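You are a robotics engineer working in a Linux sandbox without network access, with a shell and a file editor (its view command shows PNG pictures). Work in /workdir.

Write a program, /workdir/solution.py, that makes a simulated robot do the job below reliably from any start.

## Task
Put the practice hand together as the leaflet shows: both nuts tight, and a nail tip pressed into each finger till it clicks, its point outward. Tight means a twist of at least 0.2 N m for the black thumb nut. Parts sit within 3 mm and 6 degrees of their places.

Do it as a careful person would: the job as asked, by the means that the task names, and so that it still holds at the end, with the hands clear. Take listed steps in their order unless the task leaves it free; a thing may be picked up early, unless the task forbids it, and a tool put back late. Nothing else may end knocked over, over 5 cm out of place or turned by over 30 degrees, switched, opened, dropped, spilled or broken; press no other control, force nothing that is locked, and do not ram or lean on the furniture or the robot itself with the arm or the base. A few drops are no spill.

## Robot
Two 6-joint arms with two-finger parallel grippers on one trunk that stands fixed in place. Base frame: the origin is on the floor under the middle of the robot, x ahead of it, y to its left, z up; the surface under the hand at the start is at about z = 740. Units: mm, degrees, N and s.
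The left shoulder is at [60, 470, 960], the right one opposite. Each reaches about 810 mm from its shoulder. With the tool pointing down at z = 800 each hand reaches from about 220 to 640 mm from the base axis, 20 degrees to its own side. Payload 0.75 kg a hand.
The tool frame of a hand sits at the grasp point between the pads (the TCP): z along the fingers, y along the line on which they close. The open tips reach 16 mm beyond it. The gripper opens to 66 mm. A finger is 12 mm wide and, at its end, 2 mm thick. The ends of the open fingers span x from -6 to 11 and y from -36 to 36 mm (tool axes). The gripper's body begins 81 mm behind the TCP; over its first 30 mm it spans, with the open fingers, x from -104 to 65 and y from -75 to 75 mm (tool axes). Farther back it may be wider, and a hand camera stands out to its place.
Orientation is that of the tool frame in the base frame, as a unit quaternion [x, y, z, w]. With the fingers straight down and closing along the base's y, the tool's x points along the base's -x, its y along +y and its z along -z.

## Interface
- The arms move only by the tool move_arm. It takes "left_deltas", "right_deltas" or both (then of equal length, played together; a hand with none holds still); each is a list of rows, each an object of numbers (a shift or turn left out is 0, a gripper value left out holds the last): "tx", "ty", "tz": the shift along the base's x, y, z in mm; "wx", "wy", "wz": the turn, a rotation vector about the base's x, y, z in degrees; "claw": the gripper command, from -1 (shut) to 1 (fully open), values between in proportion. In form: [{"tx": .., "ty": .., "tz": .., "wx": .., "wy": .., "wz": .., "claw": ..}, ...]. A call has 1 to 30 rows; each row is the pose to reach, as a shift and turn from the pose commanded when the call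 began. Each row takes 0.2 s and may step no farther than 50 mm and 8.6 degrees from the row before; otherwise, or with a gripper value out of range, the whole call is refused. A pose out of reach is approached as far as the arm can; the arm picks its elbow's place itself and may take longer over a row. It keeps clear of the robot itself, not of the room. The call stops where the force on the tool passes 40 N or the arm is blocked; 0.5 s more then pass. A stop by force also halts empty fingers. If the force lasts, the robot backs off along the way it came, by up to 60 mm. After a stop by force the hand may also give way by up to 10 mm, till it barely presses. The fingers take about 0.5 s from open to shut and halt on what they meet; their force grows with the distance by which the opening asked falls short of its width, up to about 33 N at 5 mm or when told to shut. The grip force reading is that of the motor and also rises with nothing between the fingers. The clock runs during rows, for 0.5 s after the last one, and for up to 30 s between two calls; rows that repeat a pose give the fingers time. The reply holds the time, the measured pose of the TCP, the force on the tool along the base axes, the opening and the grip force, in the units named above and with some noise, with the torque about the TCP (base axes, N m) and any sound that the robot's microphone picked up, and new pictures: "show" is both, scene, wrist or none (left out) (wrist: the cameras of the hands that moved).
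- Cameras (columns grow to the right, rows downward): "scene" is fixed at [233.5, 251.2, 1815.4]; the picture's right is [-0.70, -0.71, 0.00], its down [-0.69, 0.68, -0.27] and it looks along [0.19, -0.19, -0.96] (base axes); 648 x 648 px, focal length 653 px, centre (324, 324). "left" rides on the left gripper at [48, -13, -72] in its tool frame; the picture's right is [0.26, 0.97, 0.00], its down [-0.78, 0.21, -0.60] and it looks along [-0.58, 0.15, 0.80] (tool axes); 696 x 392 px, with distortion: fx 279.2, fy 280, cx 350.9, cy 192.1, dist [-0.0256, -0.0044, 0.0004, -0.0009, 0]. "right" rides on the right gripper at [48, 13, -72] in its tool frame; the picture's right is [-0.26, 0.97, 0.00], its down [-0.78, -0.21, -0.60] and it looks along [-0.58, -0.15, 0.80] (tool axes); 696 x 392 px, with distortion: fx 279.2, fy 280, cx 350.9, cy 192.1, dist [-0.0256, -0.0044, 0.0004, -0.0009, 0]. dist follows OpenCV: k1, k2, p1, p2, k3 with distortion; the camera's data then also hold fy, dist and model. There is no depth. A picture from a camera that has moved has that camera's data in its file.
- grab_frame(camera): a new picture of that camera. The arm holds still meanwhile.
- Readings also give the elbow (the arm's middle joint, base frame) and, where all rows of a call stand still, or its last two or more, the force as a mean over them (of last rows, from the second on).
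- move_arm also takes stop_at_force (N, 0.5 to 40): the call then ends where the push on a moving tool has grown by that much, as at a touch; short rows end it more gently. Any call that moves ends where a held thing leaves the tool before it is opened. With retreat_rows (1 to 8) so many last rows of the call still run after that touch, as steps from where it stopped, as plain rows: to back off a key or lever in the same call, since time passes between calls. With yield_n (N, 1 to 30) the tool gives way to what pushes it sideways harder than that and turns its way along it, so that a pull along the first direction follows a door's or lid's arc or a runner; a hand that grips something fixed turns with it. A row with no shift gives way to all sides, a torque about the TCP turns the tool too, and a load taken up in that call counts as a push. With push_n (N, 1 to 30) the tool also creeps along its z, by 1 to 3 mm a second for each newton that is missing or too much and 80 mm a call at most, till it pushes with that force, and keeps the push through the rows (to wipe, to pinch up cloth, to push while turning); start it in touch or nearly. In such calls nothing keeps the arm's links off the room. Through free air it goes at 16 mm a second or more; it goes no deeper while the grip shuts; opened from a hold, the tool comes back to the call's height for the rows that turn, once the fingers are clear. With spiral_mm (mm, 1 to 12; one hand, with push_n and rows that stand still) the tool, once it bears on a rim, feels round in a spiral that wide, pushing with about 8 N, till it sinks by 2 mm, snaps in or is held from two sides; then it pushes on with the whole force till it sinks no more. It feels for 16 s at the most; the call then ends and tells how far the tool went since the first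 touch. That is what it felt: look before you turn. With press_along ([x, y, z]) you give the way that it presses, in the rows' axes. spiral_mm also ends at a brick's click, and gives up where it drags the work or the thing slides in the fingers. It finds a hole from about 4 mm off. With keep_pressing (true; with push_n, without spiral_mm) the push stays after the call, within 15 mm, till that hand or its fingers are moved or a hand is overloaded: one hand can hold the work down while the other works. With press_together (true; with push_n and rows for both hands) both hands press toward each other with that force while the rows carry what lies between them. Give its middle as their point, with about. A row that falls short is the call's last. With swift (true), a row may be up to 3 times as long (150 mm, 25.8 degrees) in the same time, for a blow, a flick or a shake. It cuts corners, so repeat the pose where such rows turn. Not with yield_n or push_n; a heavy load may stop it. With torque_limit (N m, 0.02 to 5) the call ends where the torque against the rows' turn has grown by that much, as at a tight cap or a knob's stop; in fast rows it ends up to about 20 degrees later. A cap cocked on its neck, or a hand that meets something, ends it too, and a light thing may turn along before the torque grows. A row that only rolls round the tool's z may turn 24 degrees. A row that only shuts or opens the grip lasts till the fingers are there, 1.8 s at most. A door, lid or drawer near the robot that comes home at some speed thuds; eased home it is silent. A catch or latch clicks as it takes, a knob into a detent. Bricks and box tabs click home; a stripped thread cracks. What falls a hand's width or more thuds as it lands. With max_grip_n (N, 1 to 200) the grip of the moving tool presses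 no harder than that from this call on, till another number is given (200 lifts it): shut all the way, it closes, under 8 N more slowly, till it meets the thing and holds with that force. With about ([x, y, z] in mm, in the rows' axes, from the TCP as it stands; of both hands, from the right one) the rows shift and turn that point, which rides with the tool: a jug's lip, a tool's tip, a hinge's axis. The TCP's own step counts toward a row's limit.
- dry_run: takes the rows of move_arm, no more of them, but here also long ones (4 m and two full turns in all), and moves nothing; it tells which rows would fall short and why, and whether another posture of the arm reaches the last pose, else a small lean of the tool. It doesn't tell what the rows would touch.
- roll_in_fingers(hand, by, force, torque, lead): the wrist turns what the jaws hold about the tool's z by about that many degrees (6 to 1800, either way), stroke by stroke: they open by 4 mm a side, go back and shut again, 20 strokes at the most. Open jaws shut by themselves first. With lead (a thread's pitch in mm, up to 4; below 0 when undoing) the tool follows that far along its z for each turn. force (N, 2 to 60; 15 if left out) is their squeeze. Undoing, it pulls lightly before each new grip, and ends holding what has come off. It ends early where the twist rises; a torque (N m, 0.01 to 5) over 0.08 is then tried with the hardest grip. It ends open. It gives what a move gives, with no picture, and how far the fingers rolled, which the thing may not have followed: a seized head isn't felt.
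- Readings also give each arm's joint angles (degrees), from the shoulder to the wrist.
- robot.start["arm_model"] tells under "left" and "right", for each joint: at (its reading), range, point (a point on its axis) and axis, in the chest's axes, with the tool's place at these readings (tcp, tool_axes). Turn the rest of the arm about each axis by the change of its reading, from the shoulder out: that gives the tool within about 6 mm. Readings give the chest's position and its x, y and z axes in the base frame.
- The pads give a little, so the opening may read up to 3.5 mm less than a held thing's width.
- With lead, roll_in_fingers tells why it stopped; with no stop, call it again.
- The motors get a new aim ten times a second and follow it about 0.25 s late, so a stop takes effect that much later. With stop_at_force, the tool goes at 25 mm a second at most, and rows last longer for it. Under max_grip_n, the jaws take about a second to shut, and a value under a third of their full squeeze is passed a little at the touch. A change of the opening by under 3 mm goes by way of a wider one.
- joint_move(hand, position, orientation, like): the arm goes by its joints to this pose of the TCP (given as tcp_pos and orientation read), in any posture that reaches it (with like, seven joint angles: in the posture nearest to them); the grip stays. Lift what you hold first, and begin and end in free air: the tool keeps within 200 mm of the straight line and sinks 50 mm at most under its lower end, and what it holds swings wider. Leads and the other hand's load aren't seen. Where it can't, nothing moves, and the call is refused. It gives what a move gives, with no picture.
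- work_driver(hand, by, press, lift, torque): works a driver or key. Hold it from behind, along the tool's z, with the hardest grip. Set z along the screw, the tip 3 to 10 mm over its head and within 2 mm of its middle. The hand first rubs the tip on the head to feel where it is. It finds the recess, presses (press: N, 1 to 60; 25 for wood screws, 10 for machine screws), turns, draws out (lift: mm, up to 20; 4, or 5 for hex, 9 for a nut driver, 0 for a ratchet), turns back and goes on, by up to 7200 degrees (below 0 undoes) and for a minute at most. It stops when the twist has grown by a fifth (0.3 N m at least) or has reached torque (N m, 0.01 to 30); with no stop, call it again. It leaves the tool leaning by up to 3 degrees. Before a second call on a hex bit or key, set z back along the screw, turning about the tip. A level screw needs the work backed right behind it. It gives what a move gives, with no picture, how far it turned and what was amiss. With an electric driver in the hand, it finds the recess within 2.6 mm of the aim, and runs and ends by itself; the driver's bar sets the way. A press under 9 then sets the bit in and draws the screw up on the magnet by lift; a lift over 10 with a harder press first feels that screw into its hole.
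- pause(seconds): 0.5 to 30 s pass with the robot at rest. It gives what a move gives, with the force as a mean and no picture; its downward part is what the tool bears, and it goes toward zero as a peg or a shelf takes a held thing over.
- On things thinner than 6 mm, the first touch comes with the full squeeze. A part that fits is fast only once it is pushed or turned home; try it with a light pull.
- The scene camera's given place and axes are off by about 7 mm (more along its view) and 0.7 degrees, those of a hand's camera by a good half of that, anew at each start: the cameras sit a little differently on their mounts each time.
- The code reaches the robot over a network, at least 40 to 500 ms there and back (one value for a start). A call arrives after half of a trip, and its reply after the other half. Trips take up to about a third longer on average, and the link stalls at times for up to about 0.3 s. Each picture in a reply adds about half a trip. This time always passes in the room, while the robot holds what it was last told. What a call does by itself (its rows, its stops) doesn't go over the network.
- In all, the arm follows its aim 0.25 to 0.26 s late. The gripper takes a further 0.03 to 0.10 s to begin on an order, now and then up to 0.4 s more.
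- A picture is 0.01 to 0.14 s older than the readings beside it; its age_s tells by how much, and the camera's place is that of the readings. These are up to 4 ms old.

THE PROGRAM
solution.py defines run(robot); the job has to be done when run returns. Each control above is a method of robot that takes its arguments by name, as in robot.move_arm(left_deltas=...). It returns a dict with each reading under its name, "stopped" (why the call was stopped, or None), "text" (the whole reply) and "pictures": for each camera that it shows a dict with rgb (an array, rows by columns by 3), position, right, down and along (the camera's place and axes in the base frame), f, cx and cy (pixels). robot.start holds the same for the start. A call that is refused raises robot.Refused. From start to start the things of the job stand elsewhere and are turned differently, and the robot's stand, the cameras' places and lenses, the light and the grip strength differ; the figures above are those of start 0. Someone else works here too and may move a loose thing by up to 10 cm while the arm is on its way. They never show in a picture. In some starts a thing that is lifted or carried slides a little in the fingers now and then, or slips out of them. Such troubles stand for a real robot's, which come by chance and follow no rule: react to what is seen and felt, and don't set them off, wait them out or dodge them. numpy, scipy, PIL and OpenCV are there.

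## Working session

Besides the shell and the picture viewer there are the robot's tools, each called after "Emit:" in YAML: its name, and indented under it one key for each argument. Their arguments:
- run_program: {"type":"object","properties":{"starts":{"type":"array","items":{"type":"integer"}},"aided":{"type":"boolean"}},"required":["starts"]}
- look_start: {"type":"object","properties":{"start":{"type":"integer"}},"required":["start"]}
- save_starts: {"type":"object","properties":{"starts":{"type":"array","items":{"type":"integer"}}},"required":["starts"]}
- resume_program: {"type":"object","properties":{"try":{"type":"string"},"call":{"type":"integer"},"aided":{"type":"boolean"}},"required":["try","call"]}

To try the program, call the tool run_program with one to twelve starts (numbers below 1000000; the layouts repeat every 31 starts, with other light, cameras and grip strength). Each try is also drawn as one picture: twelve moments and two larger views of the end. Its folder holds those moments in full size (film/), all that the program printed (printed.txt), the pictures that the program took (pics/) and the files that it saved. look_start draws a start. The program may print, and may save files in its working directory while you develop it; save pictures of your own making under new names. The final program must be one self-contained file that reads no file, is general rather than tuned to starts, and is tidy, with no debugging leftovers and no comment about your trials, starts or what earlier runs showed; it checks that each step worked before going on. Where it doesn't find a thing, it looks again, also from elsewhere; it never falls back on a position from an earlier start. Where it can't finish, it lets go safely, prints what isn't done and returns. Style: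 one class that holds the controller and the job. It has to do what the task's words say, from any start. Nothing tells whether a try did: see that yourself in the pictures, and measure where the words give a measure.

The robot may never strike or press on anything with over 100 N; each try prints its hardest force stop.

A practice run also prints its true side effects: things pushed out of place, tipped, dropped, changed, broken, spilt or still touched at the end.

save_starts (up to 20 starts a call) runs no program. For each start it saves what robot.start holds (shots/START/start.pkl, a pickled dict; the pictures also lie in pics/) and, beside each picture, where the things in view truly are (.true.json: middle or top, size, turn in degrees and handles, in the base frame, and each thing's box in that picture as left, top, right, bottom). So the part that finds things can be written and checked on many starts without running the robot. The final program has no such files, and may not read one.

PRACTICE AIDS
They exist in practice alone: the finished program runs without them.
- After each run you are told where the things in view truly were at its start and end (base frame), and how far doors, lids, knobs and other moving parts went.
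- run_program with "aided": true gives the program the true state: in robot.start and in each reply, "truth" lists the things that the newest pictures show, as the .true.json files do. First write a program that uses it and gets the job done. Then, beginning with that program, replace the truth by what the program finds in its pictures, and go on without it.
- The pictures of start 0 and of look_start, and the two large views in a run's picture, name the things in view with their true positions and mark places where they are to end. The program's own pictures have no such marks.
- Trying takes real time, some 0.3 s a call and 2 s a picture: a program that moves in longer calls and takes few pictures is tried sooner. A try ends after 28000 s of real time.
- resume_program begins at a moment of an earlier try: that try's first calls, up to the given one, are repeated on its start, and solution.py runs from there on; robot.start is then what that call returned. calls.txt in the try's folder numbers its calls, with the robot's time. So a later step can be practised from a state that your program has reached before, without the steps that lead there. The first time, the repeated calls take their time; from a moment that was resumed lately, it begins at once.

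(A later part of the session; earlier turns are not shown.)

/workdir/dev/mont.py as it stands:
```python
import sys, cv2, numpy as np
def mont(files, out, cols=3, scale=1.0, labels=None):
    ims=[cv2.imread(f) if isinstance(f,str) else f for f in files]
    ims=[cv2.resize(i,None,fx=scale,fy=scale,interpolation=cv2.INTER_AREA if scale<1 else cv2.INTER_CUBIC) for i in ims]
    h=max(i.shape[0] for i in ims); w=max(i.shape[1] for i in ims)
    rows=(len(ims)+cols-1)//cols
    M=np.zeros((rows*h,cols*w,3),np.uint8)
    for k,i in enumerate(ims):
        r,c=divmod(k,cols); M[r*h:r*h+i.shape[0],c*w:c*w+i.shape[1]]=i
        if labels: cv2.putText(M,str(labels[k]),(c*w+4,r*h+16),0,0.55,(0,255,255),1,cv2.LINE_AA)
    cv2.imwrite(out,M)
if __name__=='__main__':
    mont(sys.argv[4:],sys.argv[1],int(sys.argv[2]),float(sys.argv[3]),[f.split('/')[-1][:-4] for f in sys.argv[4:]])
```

Emit:
run_program:
  starts: [0]
  aided: true

```text
start 0: the program ran to its end; ended at 29 s after 15 calls; force stops 0; side effects: none; picture: runs/003_start0/film.png
truly, at the start (base frame, mm): hand rest middle [461.0, 25.0, 784.0], turned -90.0 degrees; round riser middle [294.0, 133.0, 749.0], turned -126.0 degrees; round riser middle [286.0, -86.0, 749.0], turned 83.0 degrees; finger bolster middle [320.0, 371.0, 760.0], turned 64.0 degrees; palm shell middle [517.0, 205.0, 755.0], turned -90.0 degrees; practice thumb middle [553.0, -327.0, 755.0], turned -65.0 degrees; medium practice finger middle [578.0, -139.0, 755.0], turned 74.0 degrees; long practice finger middle [333.0, -429.0, 749.0], turned 116.0 degrees; medium practice finger middle [498.0, -90.0, 755.0], turned 93.0 degrees; short practice finger middle [583.0, -422.0, 749.0], turned -153.0 degrees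; domed hand shell middle [547.0, 370.0, 753.0], turned -133.0 degrees; black thumb nut middle [616.0, -236.0, 747.0], turned 127.0 degrees; black thumb nut middle [561.0, -264.0, 752.0], turned 22.0 degrees; red nail tip middle [408.0, -130.0, 757.0], turned -90.0 degrees; red nail tip middle [408.0, -180.0, 757.0], turned -90.0 degrees; red nail tip middle [408.0, -230.0, 757.0], turned -90.0 degrees
truly, at the end (base frame, mm): hand rest middle [461.0, 25.0, 784.0], turned -90.0 degrees; round riser middle [294.0, 133.0, 749.0], turned -126.0 degrees; round riser middle [286.0, -86.0, 749.0], turned 83.0 degrees; finger bolster middle [320.0, 371.0, 760.0], turned 64.0 degrees; palm shell middle [517.0, 205.0, 755.0], turned -90.0 degrees; practice thumb middle [553.0, -327.0, 755.0], turned -65.0 degrees; medium practice finger middle [578.0, -139.0, 755.0], turned 74.0 degrees; long practice finger middle [333.0, -429.0, 749.0], turned 116.0 degrees; medium practice finger middle [498.0, -90.0, 755.0], turned 93.0 degrees; short practice finger middle [583.0, -422.0, 749.0], turned -153.0 degrees; domed hand shell middle [547.0, 370.0, 753.0], turned -133.0 degrees; black thumb nut middle [616.0, -236.0, 747.0], turned 127.0 degrees; black thumb nut middle [561.0, -264.0, 752.0], turned 22.0 degrees; red nail tip middle [408.0, -130.0, 757.0], turned -90.0 degrees; red nail tip middle [408.0, -180.0, 757.0], turned -90.0 degrees; red nail tip middle [408.0, -230.0, 757.0], turned -90.0 degrees
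5.9]
right_tcp_pos: [378.5, -261.5, 994.3]
right_orientation: [-0.002, 1.0, -0.007, -0.008]
right_force: [0.1, -1.0, -0.6]
right_mean force: [-0.4, -0.96, -0.26]
right_moment: [0.04, -0.06, 0.02]
right_gripper_width: 65.9
right_grip_force: 0.0
right_joint angles: [33.3, 6.0, 0.0, 95.2, -0.2, 80.0, 33.0]
right_elbow: [136.0, -419.9, 1252.2]
left joints allow a turn about the tool's z of: [210.0, -130.0]
chest position: [-0.1, 0.0, 960.0]
chest axes: [[1.0, 0.0, 0.0], [0.0, 1.0, 0.0], [0.0, 0.0, 1.0]]
dict_keys(['stopped', 'text', 'time_s', 'left_tcp_pos', 'left_orientation', 'left_force', 'left_mean force', 'left_moment', 'left_gripper_width', 'left_grip_force', 'left_joint angles', 'left_elbow', 'right_tcp_pos', 'right_orientation', 'right_force', 'right_mean force', 'right_moment', 'right_gripper_width', 'right_grip_force', 'right_joint angles', 'right_elbow', "left joints allow a turn about the tool's z of", 'chest position', 'chest axes', 'truth', 'pictures'])
go left [756.028 275.    962.   ] err [-67.9 -29.1  -5.8] [-0.36  1.29  2.69] None [-1.4, 0.3, -0.4] wall 1.77
go left [751.628 175.    962.   ] err [-59.8  69.3   7.7] [-1.23 -0.79  2.74] None [0.9, 0.5, 1.3] wall 1.17
go left [747.228  75.    962.   ] err [-59.8 165.4  -2.3] [-0.64  0.84  2.27] None [-3.1, 0.8, 0.0] wall 1.13
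go left [742.828 -25.    962.   ] err [-56.2 262.5  -0.8] [-0.66  0.59  2.27] None [-2.7, 1.2, 1.5] wall 1.01
go left [721.028 275.    882.   ] err [-59.8 258.9   1.2] [-1.42  0.53  2.44] None [4.0, 0.2, 0.8] wall 1.92
go left [716.628 175.    882.   ] err [-59.9 258.   -8.9] [-1.13  1.09  1.91] None [9.4, -0.8, -1.3] wall 1.28
go left [712.228  75.    882.   ] err [-63.  258.8   1.8] [-0.91  0.24  1.74] None [-7.8, 2.9, 0.0] wall 1.29
go left [707.828 -25.    882.   ] err [-61.9 261.1   2.4] [-0.66  0.22  1.69] None [-8.8, 3.5, 0.0] wall 1.44
go left [684.028 275.    806.   ] err [-59.8 259.    8.1] [-1.5  -0.3   2.08] None [-0.6, -0.5, 2.2] wall 1.85
go left [679.628 175.    806.   ] err [-61.7 257.5  -4. ] [-1.12  0.84  1.8 ] None [5.7, 0.6, -2.9] wall 1.4
go left [675.228  75.    806.   ] err [-62.  260.8   4. ] [-0.95  0.02  1.86] None [-5.8, 3.1, 1.0] wall 1.81
go left [670.828 -25.    806.   ] err [-64.4 262.3   2.9] [-0.61  0.11  1.94] None [-6.4, 2.9, 0.9] wall 1.43
go left [600.   0. 900.] err [-58.5 261.8  -3.2] [-0.28  0.31  1.94] None [6.0, -3.6, -2.2] wall 0.9
go left [560. 180. 980.] err [-55.7 255.1   2.2] [-1.12 -0.02  1.95] None [5.9, -1.0, -0.2] wall 0.9
```

```bash
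cd /workdir && ls runs/003_start0 runs/003_start0/* && head -c 5000 runs/003_start0/printed.txt; cat runs/003_start0/calls.txt | cut -c1-200; python3 dev/mont.py v/a.png 3 0.9 runs/003_start0/pics/*left.png
```

```text
runs/003_start0/calls.txt
runs/003_start0/film.png
runs/003_start0/log.pkl
runs/003_start0/printed.txt
runs/003_start0/solution.py

runs/003_start0:
calls.txt
film
film.png
log.pkl
pics
printed.txt
solution.py

runs/003_start0/film:
00_0s.png
01_6s.png
02_6s.png
03_11s.png
04_11s.png
05_16s.png
06_16s.png
07_23s.png
08_23s.png
09_29s.png
10_29s.png
11_29s.png

runs/003_start0/pics:
000_left.json
000_left.png
000_right.json
000_right.png
000_scene.json
000_scene.png
001_left.json
001_left.png
002_left.json
002_left.png
003_left.json
003_left.png
005_left.json
005_left.png
006_left.json
006_left.png
007_left.json
007_left.png
009_left.json
009_left.png
010_left.json
010_left.png
011_left.json
011_left.png
013_left.json
013_left.png
014_left.json
014_left.png
015_left.json
015_left.png
017_left.json
017_left.png
['Refused', 'start']
dict_keys(['stopped', 'text', 'time_s', 'left_tcp_pos', 'left_orientation', 'left_force', 'left_moment', 'left_gripper_width', 'left_grip_force', 'left_joint angles', 'left_elbow', 'right_tcp_pos', 'right_orientation', 'right_force', 'right_moment', 'right_gripper_width', 'right_grip_force', 'right_joint angles', 'right_elbow', 'chest position', 'chest axes', 'truth', 'pictures', 'arm_model'])
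go left [560. 180. 980.] err [-2.8  2.3 -2. ] [-0.63  0.68 -0.29] None [-3.8, 3.0, 0.1] wall 2.19
time_s: 2.9
left_tcp_pos: [557.2, 182.3, 978.0]
left_orientation: [0.001, 0.967, -0.006, 0.253]
left_force: [-3.8, 3.0, 0.1]
left_mean force: [-3.02, 2.13, 0.81]
left_moment: [0.02, 0.11, 0.06]
left_gripper_width: 65.9
left_grip_force: 0.1
left_joint angles: [35.5, 28.2, 0.0, 70.3, -18.8, 58.1, 42.1]
left_elbow: [218.3, 356.8, 1195.9]
right_tcp_pos: [378.5, -261.5, 994.3]
right_orientation: [-0.002, 1.0, -0.007, -0.008]
right_force: [0.1, -1.0, -0.6]
right_mean force: [-0.4, -0.96, -0.26]
right_moment: [0.04, -0.06, 0.02]
right_gripper_width: 65.9
right_grip_force: 0.0
right_joint angles: [33.3, 6.0, 0.0, 95.2, -0.2, 80.0, 33.0]
right_elbow: [136.0, -419.9, 1252.2]
left joints allow a turn about the tool's z of: [210.0, -130.0]
chest position: [-0.1, 0.0, 960.0]
chest axes: [[1.0, 0.0, 0.0], [0.0, 1.0, 0.0], [0.0, 0.0, 1.0]]
dict_keys(['stopped', 'text', 'time_s', 'left_tcp_pos', 'left_orientation', 'left_force', 'left_mean force', 'left_moment', 'left_gripper_width', 'left_grip_force', 'left_joint angles', 'left_elbow', 'right_tcp_pos', 'right_orientation', 'right_force', 'right_mean force', 'right_moment', 'right_gripper_width', 'right_grip_force', 'right_joint angles', 'right_elbow', "left joints allow a turn about the tool's z of", 'chest position', 'chest axes', 'truth', 'pictures'])
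go left [756.028 275.    962.   ] err [-67.9 -29.1  -5.8] [-0.36  1.29  2.69] None [-1.4, 0.3, -0.4] wall 1.77
go left [751.628 175.    962.   ] err [-59.8  69.3   7.7] [-1.23 -0.79  2.74] None [0.9, 0.5, 1.3] wall 1.17
go left [747.228  75.    962.   ] err [-59.8 165.4  -2.3] [-0.64  0.84  2.27] None [-3.1, 0.8, 0.0] wall 1.13
go left [742.828 -25.    962.   ] err [-56.2 262.5  -0.8] [-0.66  0.59  2.27] None [-2.7, 1.2, 1.5] wall 1.01
go left [721.028 275.    882.   ] err [-59.8 258.9   1.2] [-1.42  0.53  2.44] None [4.0, 0.2, 0.8] wall 1.92
go left [716.628 175.    882.   ] err [-59.9 258.   -8.9] [-1.13  1.09  1.91] None [9.4, -0.8, -1.3] wall 1.28
go left [712.228  75.    882.   ] err [-63.  258.8   1.8] [-0.91  0.24  1.74] None [-7.8, 2.9, 0.0] wall 1.29
go left [707.828 -25.    882.   ] err [-61.9 261.1   2.4] [-0.66  0.22  1.69] None [-8.8, 3.5, 0.0] wall 1.44
go left [684.028 275.    806.   ] err [-59.8 259.    8.1] [-1.5  -0.3   2.08] None [-0.6, -0.5, 2.2] wall 1.85
go left [679.628 175.    806.   ] err [-61.7 257.5  -4. ] [-1.12  0.84  1.8 ] None [5.7, 0.6, -2.9] wall 1.4
go left [675.228  75.    806.   ] err [-62.  260.8   4. ] [-0.95  0.02  1.86] None [-5.8, 3.1, 1.0] wall 1.81
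go left [670.828 -25.    806.   ] err [-64.4 262.3   2.9] [-0.61  0.11  1.94] None [-6.4, 2.9, 0.9] wall 1.43
go left [600.   0. 900.] err [-58.5 261.8  -3.2] [-0.28  0.31  1.94] None [6.0, -3.6, -2.2] wall 0.9
go left [560. 180. 980.] err [-55.7 255.1   2.2] [-1.12 -0.02  1.95] None [5.9, -1.0, -0.2] wall 0.9
1 2.9 s move_arm
2 4.8 s move_arm
3 5.8 s move_arm
4 6.8 s move_arm
5 7.8 s move_arm
6 10.9 s move_arm
7 12.7 s move_arm
8 14.5 s move_arm
9 16.3 s move_arm
10 19.4 s move_arm
11 21.1 s move_arm
12 22.9 s move_arm
13 24.8 s move_arm
14 26.8 s move_arm
15 29.2 s move_arm
```

View /workdir/v/a.png

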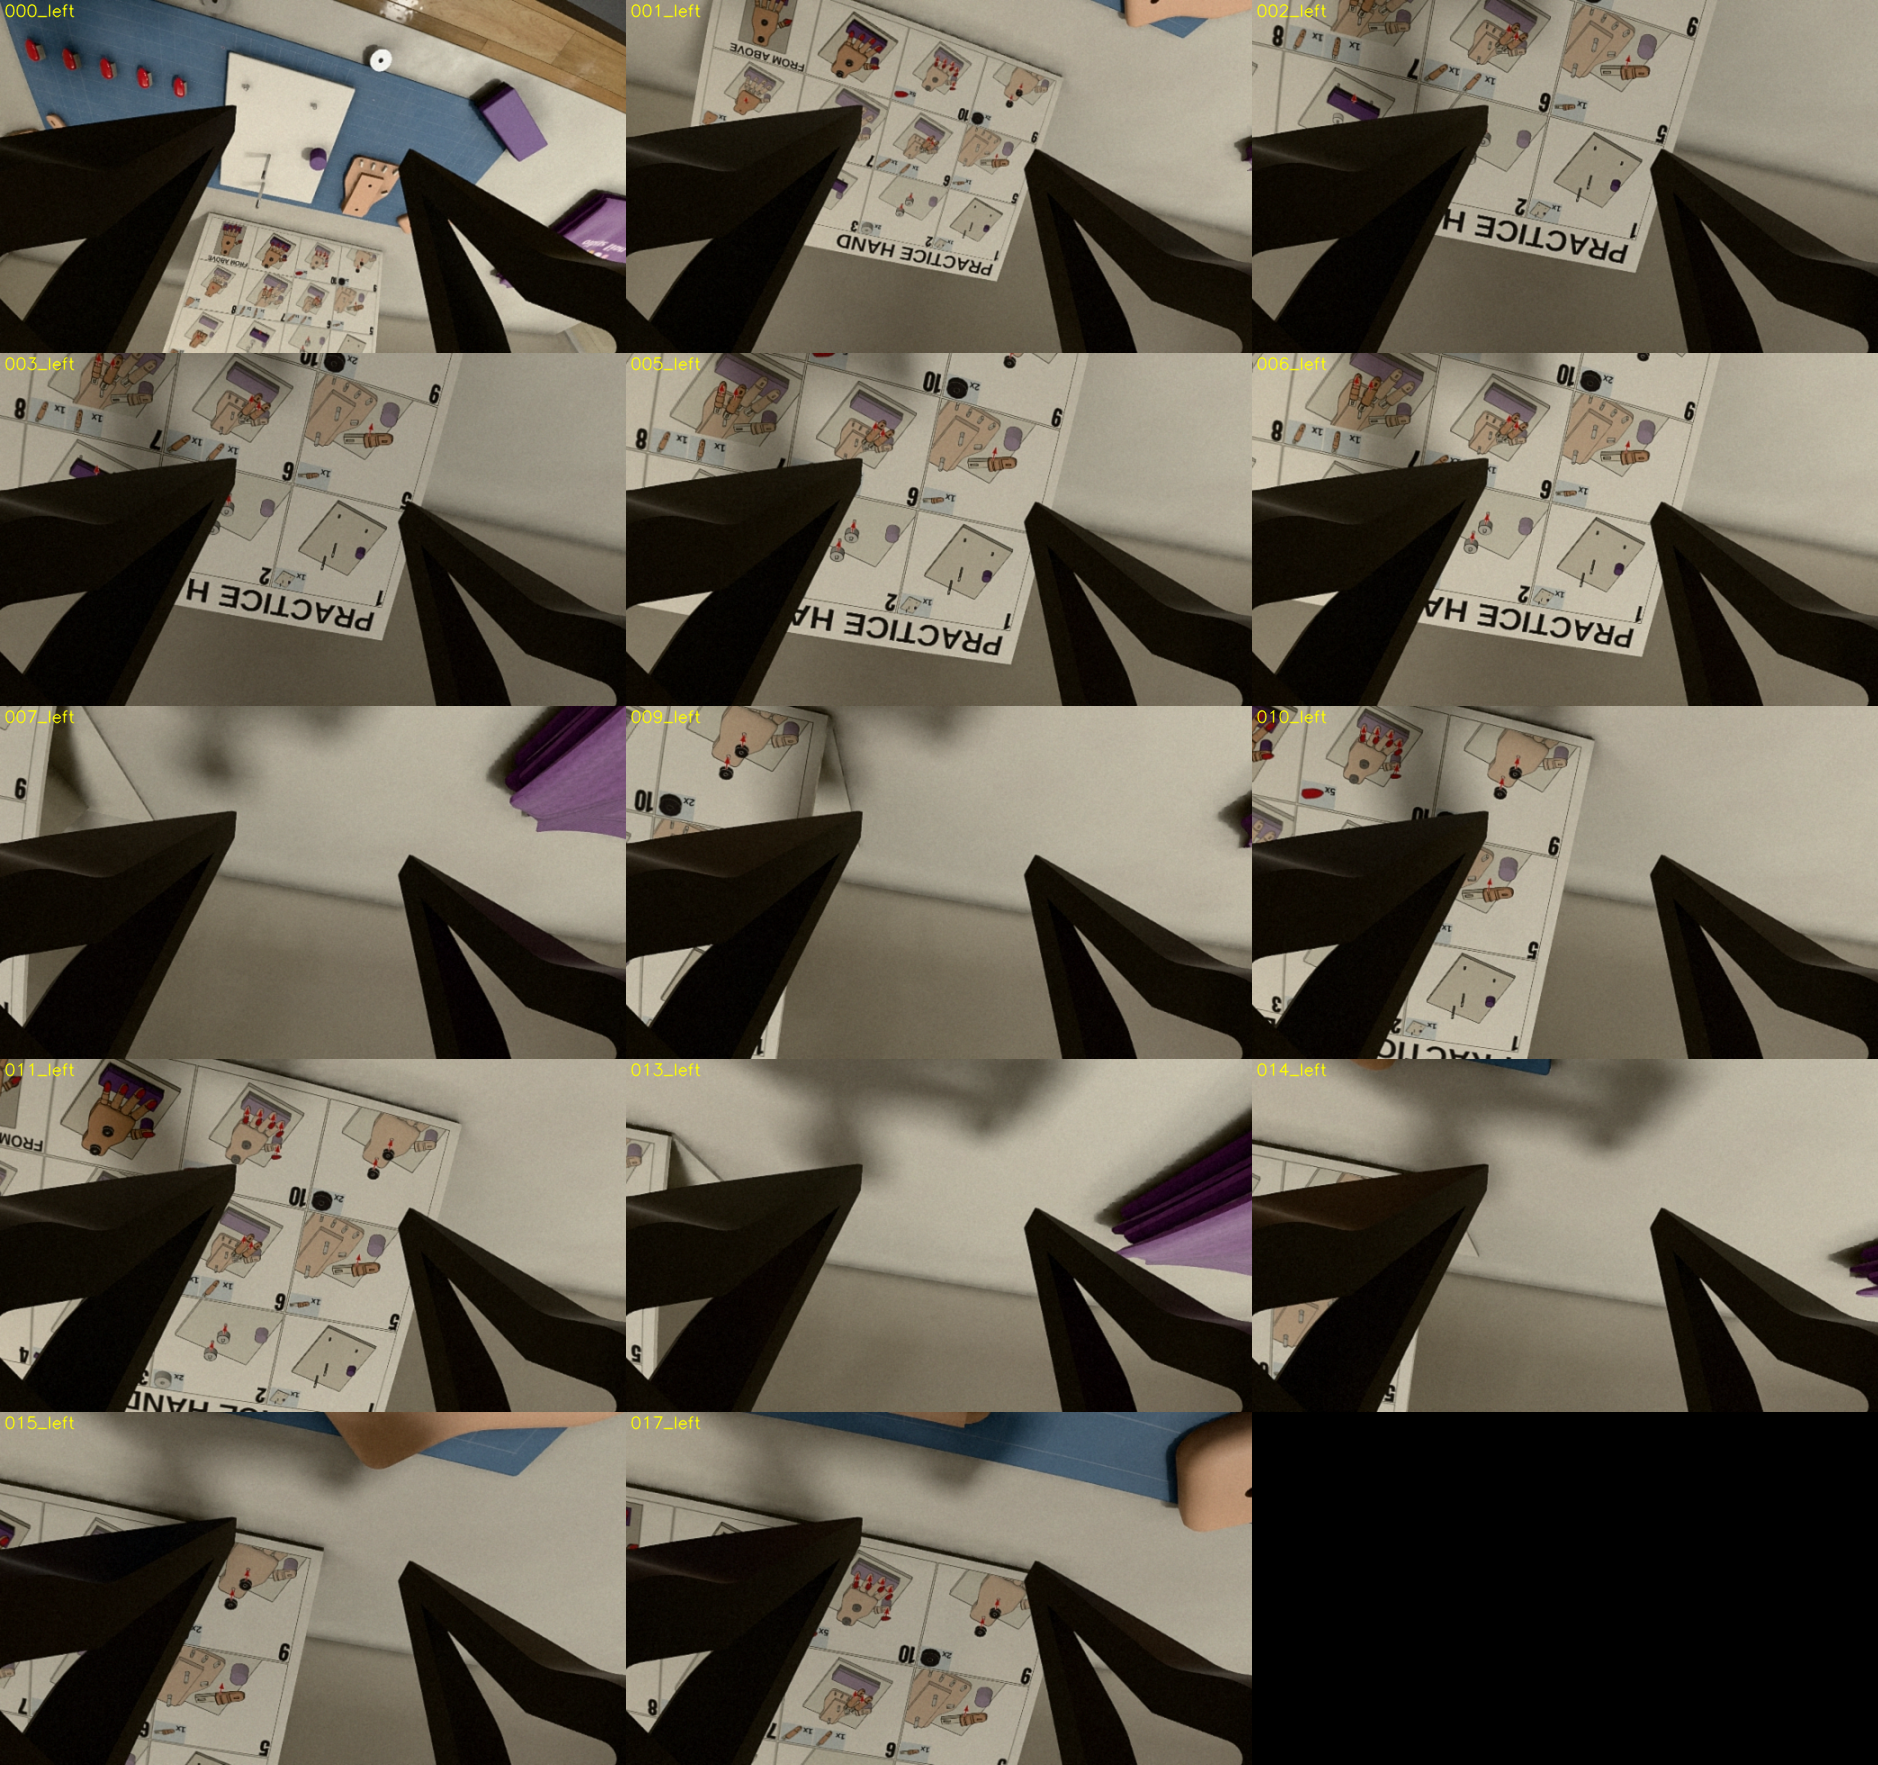

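View /workdir/runs/003_start0/film.png

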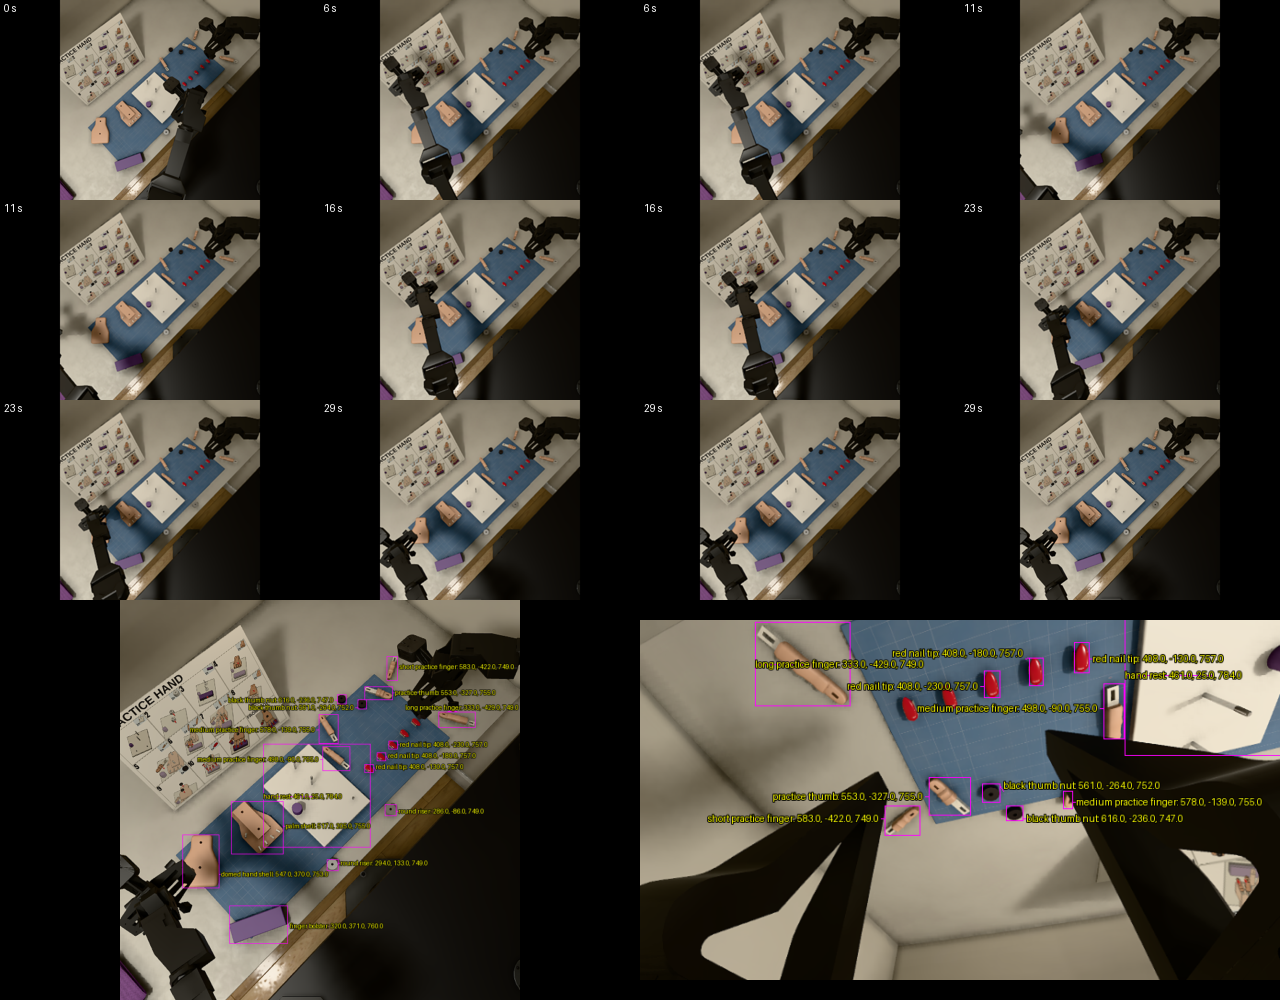

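```bash
cd /workdir && cat > dev/base0.py <<'E'
import numpy as np, pickle, time
from scipy.spatial.transform import Rotation as Rot
SIDE={'left':-1,'right':1}
SHOULDER={'left':np.array([60.,470,960]),'right':np.array([60.,-470,960])}
UP=np.hypot(300,60); OFF=np.degrees(np.arctan2(60,300)); FORE=300.; HAND=199.7
LIM=np.array([[-175,175],[-104,70],[2,178],[-175,175],[-105,126],[-175,175.]])
def rx(a): return Rot.from_euler('x',a,degrees=True).as_matrix()
def ry(a): return Rot.from_euler('y',a,degrees=True).as_matrix()
def rz(a): return Rot.from_euler('z',a,degrees=True).as_matrix()
def rv(R): return Rot.from_matrix(R).as_rotvec(degrees=True)
def ex(w): return Rot.from_rotvec(w,degrees=True).as_matrix()
DOWN=np.diag([-1,1,-1.])
def fk(h,q):
    s=SIDE[h]; A=rz(s*q[0]); B=A@ry(q[1]+q[2]); R=B@rz(s*q[3])@ry(q[4])@rz(s*q[5])
    return SHOULDER[h]+(A@ry(q[1]+OFF))[:,2]*UP+B[:,2]*FORE+R[:,2]*HAND,R
def ik(h,p,R):
    s=SIDE[h]; w=np.array(p)-R[:,2]*HAND-SHOULDER[h]; d=np.linalg.norm(w)
    c=(d*d-UP*UP-FORE*FORE)/(2*UP*FORE)
    if abs(c)>1: return None
    e=np.arccos(c); a=np.degrees(np.arctan2(w[1],w[0]))
    u=np.degrees(np.arctan2(np.hypot(w[0],w[1]),w[2])-np.arctan2(FORE*np.sin(e),UP+FORE*c))
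    q2=u-OFF; q3=np.degrees(e)+OFF
    M=(rz(a)@ry(q2+q3)).T@R
    return np.array([s*a,q2,q3,s*np.degrees(np.arctan2(M[1,2],M[0,2])),np.degrees(np.arccos(M[2,2])),s*np.degrees(np.arctan2(M[2,1],-M[2,0]))])
def tool(yaw=0,pitch=0,side=0): return rz(yaw)@ry(-pitch)@rx(side)@DOWN
CAMP={'left':np.array([48,-13,-72.]),'right':np.array([48,13,-72.])}
class B:
    def __init__(s,robot):
        s.r=robot; s.last=robot.start
        s.cmd={h:s.read(h) for h in('left','right')}
        s.log=[dict(robot.start,tag='start',cmd=dict(s.cmd))]
    def read(s,h): return np.array(s.last[h+'_tcp_pos'],float),Rot.from_quat(s.last[h+'_orientation']).as_matrix()
    def rec(s,r,tag):
        s.last=r; s.log.append(dict(r,tag=tag,cmd=dict(s.cmd))); return r
    def rows(s,h,poses,claw=None,tag='',**kw):
        p0,R0=s.cmd[h]
        rows=[dict(zip(['tx','ty','tz','wx','wy','wz'],map(float,np.r_[p-p0,rv(R@R0.T)]))) for p,R in poses]
        if claw is not None:
            for r in rows: r['claw']=claw
        r=s.r.move_arm(**{h+'_deltas':rows},**kw); s.cmd[h]=poses[-1]
        return s.rec(r,tag)
    def go(s,h,p,R=None,step=35,hold=2,quiet=False,**kw):
        p0,R0=s.cmd[h]; p=np.array(p,float)
        if R is None: R=R0
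        q=ik(h,p,R)
        if q is None or q[2]<22 or (q<LIM[:,0]+2).any() or (q>LIM[:,1]-2).any():
            print('unreachable',h,p,q); return None
        w=rv(R@R0.T)
        n=int(max(np.linalg.norm(p-p0)/step,np.linalg.norm(w)/7.5))+1
        w0=p0-R0[:,2]*HAND; w1=p-R[:,2]*HAND
        poses=[]
        for i in range(n+hold):
            f=min(1,(i+1)/n); Ri=ex(w*f)@R0
            poses.append((p0+(p-p0)*f,Ri))
        t=time.time()
        while len(poses)>30:
            s.rows(h,poses[:20]); poses=poses[20:]
        r=s.rows(h,poses,**kw)
        pr,Rr=s.read(h)
        if not quiet or r['stopped']: print('go',kw.get('tag',''),h,p.round(1),'err',np.round(pr-p,1),np.round(rv(Rr@R.T),2),r['stopped'],r[h+'_force'],'w',r[h+'_gripper_width'],'t',r['time_s'],'wall',round(time.time()-t,2))
        return r
    def save(s): pickle.dump(s.log,open('log.pkl','wb'))
E
cat > dev/e1.py <<'E'
def run(robot):
    b=B(robot)
    b.go('left',[450,250,1000],tool(-20,30))
    b.go('right',[500,-250,1000],tool(20,40))
    def leaf(h,y,srow,yaw,pitch,off):
        P=np.array([698+0.436*srow+(y-138)*0.044,y,740+0.9*srow])
        R=tool(yaw,pitch)
        d=R@np.array([-0.25,0.06*-SIDE[h],0.96])
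        cam=P-d*off
        b.go(h,cam-R@CAMP[h],R,show='wrist',tag='leaf')
    for srow in (235,145,55):
        for y in (-10,85):
            leaf('right',y,srow,30,50 if srow>100 else 42,195)
    b.go('right',[500,-250,1000],tool(20,40))
    for srow in (235,145,55):
        for y in (290,190,100):
            leaf('left',y,srow,-22,50 if srow>100 else 42,165)
    b.go('left',[450,250,1000],tool(-20,30))
    def view(h,P,yaw,pitch,off,tag):
        R=tool(yaw,pitch)
        d=R@np.array([-0.33,0.08*-SIDE[h],0.94])
        p=np.array(P)-d*off-R@CAMP[h]
        b.go(h,p+[0,0,70],R,quiet=True,hold=0)
        b.go(h,p,R,show='wrist',tag=tag)
        b.go(h,p+[0,0,70],R,quiet=True,hold=0)
    view('left',[517,205,760],0,-10,170,'palm')
    view('left',[480,205,760],-70,20,140,'palm')
    view('left',[547,370,760],0,0,170,'dome')
    view('left',[320,371,770],-20,0,170,'bolster')
    view('left',[294,133,755],-50,20,130,'riser')
    view('left',[520,25,810],-50,30,150,'studs')
    view('left',[461,25,760],-50,0,260,'rest')
    view('left',[380,65,765],-50,25,135,'pin')
    b.go('left',[350,350,1000],tool(-20,0))
    view('right',[408,-180,757],0,0,125,'nail')
    view('right',[408,-330,757],80,30,135,'nail')
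    view('right',[333,-429,752],-60,0,130,'finger')
    view('right',[553,-327,757],25,25,140,'thumb')
    view('right',[561,-264,755],25,10,125,'nut')
    view('right',[583,-422,752],25,20,130,'short')
    b.save()
E
cat dev/base0.py dev/e1.py > solution.py
```

```text
(no output)
```

Emit:
run_program:
  starts: [0]
  aided: true

```text
start 0: the program ran to its end; ended at 108 s after 54 calls; force stops 0; side effects: none; picture: runs/004_start0/film.png
truly, at the start (base frame, mm): hand rest middle [461.0, 25.0, 784.0], turned -90.0 degrees; round riser middle [294.0, 133.0, 749.0], turned -126.0 degrees; round riser middle [286.0, -86.0, 749.0], turned 83.0 degrees; finger bolster middle [320.0, 371.0, 760.0], turned 64.0 degrees; palm shell middle [517.0, 205.0, 755.0], turned -90.0 degrees; practice thumb middle [553.0, -327.0, 755.0], turned -65.0 degrees; medium practice finger middle [578.0, -139.0, 755.0], turned 74.0 degrees; long practice finger middle [333.0, -429.0, 749.0], turned 116.0 degrees; medium practice finger middle [498.0, -90.0, 755.0], turned 93.0 degrees; short practice finger middle [583.0, -422.0, 749.0], turned -153.0 degrees; domed hand shell middle [547.0, 370.0, 753.0], turned -133.0 degrees; black thumb nut middle [616.0, -236.0, 747.0], turned 127.0 degrees; black thumb nut middle [561.0, -264.0, 752.0], turned 22.0 degrees; red nail tip middle [408.0, -130.0, 757.0], turned -90.0 degrees; red nail tip middle [408.0, -180.0, 757.0], turned -90.0 degrees; red nail tip middle [408.0, -230.0, 757.0], turned -90.0 degrees
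truly, at the end (base frame, mm): hand rest middle [461.0, 25.0, 784.0], turned -90.0 degrees; round riser middle [294.0, 133.0, 749.0], turned -126.0 degrees; round riser middle [286.0, -86.0, 749.0], turned 83.0 degrees; finger bolster middle [320.0, 371.0, 760.0], turned 64.0 degrees; palm shell middle [517.0, 205.0, 755.0], turned -90.0 degrees; practice thumb middle [553.0, -327.0, 755.0], turned -65.0 degrees; medium practice finger middle [578.0, -139.0, 755.0], turned 74.0 degrees; long practice finger middle [333.0, -429.0, 749.0], turned 116.0 degrees; medium practice finger middle [498.0, -90.0, 755.0], turned 93.0 degrees; short practice finger middle [583.0, -422.0, 749.0], turned -153.0 degrees; domed hand shell middle [547.0, 370.0, 753.0], turned -133.0 degrees; black thumb nut middle [616.0, -236.0, 747.0], turned 127.0 degrees; black thumb nut middle [561.0, -264.0, 752.0], turned 22.0 degrees; red nail tip middle [408.0, -130.0, 757.0], turned -90.0 degrees; red nail tip middle [408.0, -180.0, 757.0], turned -90.0 degrees; red nail tip middle [408.0, -230.0, 757.0], turned -90.0 degrees
-3.7  1.9 -5.3] [-0.2   1.2  -1.12] None [-10.6, 6.7, -0.2] w 65.9 t 20.9 wall 1.69
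go leaf left [680.9 312.7 858.2] err [ -5.5   2.9 -16.4] [-0.67  2.26 -0.92] None [6.7, -1.4, -2.7] w 65.9 t 23.4 wall 1.86
go leaf left [676.5 212.7 858.2] err [-5.   0.1 -3.3] [-0.47  1.48 -1.15] None [-8.2, 3.3, 0.7] w 65.9 t 25.2 wall 1.43
go leaf left [672.5 122.7 858.2] err [-4.4  2.  -4.5] [-0.22  1.43 -1.17] None [-10.1, 5.4, 0.3] w 65.9 t 27.0 wall 1.4
go  left [ 450.  250. 1000.] err [ 1.8  0.1 -1. ] [-0.66  1.17 -0.39] None [4.2, -3.7, -0.8] w 65.9 t 30.0 wall 1.3
go palm left [524.3 204.4 847.9] err [-2.1 -0.4  4. ] [-0.79  0.21  0.18] None [1.6, -1.7, 1.4] w 65.9 t 34.0 wall 1.62
go palm left [475.3 223.2 816.6] err [-2.6 -0.8  7. ] [-0.69  1.6  -0.46] None [0.3, -0.3, 2.3] w 65.9 t 40.0 wall 1.97
go dome left [538.9 369.4 847.8] err [-2.1  0.2  7.1] [-1.26  0.   -0.11] None [-0.5, 0.8, 2.4] w 65.9 t 45.8 wall 1.55
go bolster left [312.2 373.2 857.8] err [-0.6  2.1  9.1] [-1.26  0.11  0.66] None [0.0, 0.3, 1.9] w 65.9 t 51.1 wall 1.65
go riser left [288.  144.2 803.9] err [0.2 1.6 9.4] [-0.61  0.94 -0.31] None [1.1, -0.9, 2.4] w 65.9 t 56.5 wall 1.95
go studs left [497.8  53.1 869. ] err [-3.3  1.   3.2] [-0.47  1.25 -0.77] None [-0.2, -1.4, 2.7] w 65.9 t 61.7 wall 1.76
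unreachable left [ 430.7274817    48.94273659 1002.4       ] None
go rest left [430.7  48.9 932.4] err [-2.3  4.8 -0.7] [-0.24  1.38  0.1 ] None [-8.5, 9.0, -2.1] w 65.9 t 65.2 wall 1.75
unreachable left [ 430.7274817    48.94273659 1002.4       ] None
go pin left [368.8  81.8 816.2] err [0.5 2.  5. ] [-0.48  0.99 -0.16] None [0.3, -0.4, 2.1] w 65.9 t 68.5 wall 1.54
go  left [ 350.  350. 1000.] err [-4.   1.5 -1.5] [-0.62  1.74 -0.04] None [0.0, 1.1, -2.8] w 65.9 t 72.9 wall 1.12
go nail right [ 414.8 -183.   802.5] err [ 1.1 -2.4  4.7] [ 0.23 -0.69 -0.11] None [1.4, 0.3, 2.0] w 65.9 t 76.6 wall 1.36
go nail right [ 405.9 -354.5  806.3] err [1.  1.1 4.4] [1.09 0.7  0.47] None [1.4, -0.1, 2.3] w 65.9 t 82.8 wall 2.11
go finger right [ 333.3 -434.7  802.2] err [1.4 1.4 7.1] [-0.77 -0.88  0.1 ] None [1.6, 0.1, 2.3] w 65.9 t 90.5 wall 1.82
go thumb right [ 532.4 -338.6  811.8] err [-0.3 -0.   2. ] [0.83 0.1  0.03] None [1.2, -0.2, 2.3] w 65.9 t 96.8 wall 1.7
go nut right [ 561.1 -267.2  801. ] err [ 0.2 -0.8  2.7] [ 0.76 -0.18 -0.  ] None [1.4, 0.0, 2.6] w 65.9 t 101.3 wall 2.02
go short right [ 572.9 -429.6  800.9] err [-2.2  1.3  3. ] [0.97 0.04 0.15] None [1.7, 0.1, 2.2] w 65.9 t 106.2 wall 1.52
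```

```bash
cd /workdir && cat > dev/L.py <<'E'
import pickle,glob,cv2,numpy as np,sys
sys.path.insert(0,'/workdir/dev')
from mont import mont
np.set_printoptions(precision=2,suppress=True,linewidth=170)
def rundir(n): return sorted(glob.glob(f'/workdir/runs/{int(n):03d}_*'))[0]
def load(n): return pickle.load(open(rundir(n)+'/log.pkl','rb'))
def bgr(p): return np.ascontiguousarray(p['rgb'][:,:,::-1])
E
python3 - <<'E'
import sys; sys.path.insert(0,'dev')
from L import *
log=load(4)
ims=[(i,l['tag'],h,bgr(p)) for i,l in enumerate(log) if i for h,p in l['pictures'].items()]
print([(a,b,c) for a,b,c,d in ims])
lf=[cv2.rotate(d[:330,130:600],cv2.ROTATE_180) for a,b,c,d in ims if b=='leaf']
mont(lf,'v/a.png',4,1.0)
o=[x for x in ims if x[1]!='leaf']
mont([x[3] for x in o[:8]],'v/b.png',2,1.0,[x[:2] for x in o[:8]])
mont([x[3] for x in o[8:]],'v/c.png',2,1.0,[x[:2] for x in o[8:]])
E
```

```text
[(3, 'leaf', 'right'), (4, 'leaf', 'right'), (6, 'leaf', 'left'), (7, 'leaf', 'left'), (8, 'leaf', 'left'), (9, 'leaf', 'left'), (10, 'leaf', 'left'), (11, 'leaf', 'left'), (12, 'leaf', 'left'), (15, 'palm', 'left'), (18, 'palm', 'left'), (21, 'dome', 'left'), (24, 'bolster', 'left'), (27, 'riser', 'left'), (30, 'studs', 'left'), (32, 'rest', 'left'), (34, 'pin', 'left'), (38, 'nail', 'right'), (41, 'nail', 'right'), (44, 'finger', 'right'), (47, 'thumb', 'right'), (50, 'nut', 'right'), (53, 'short', 'right')]
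```

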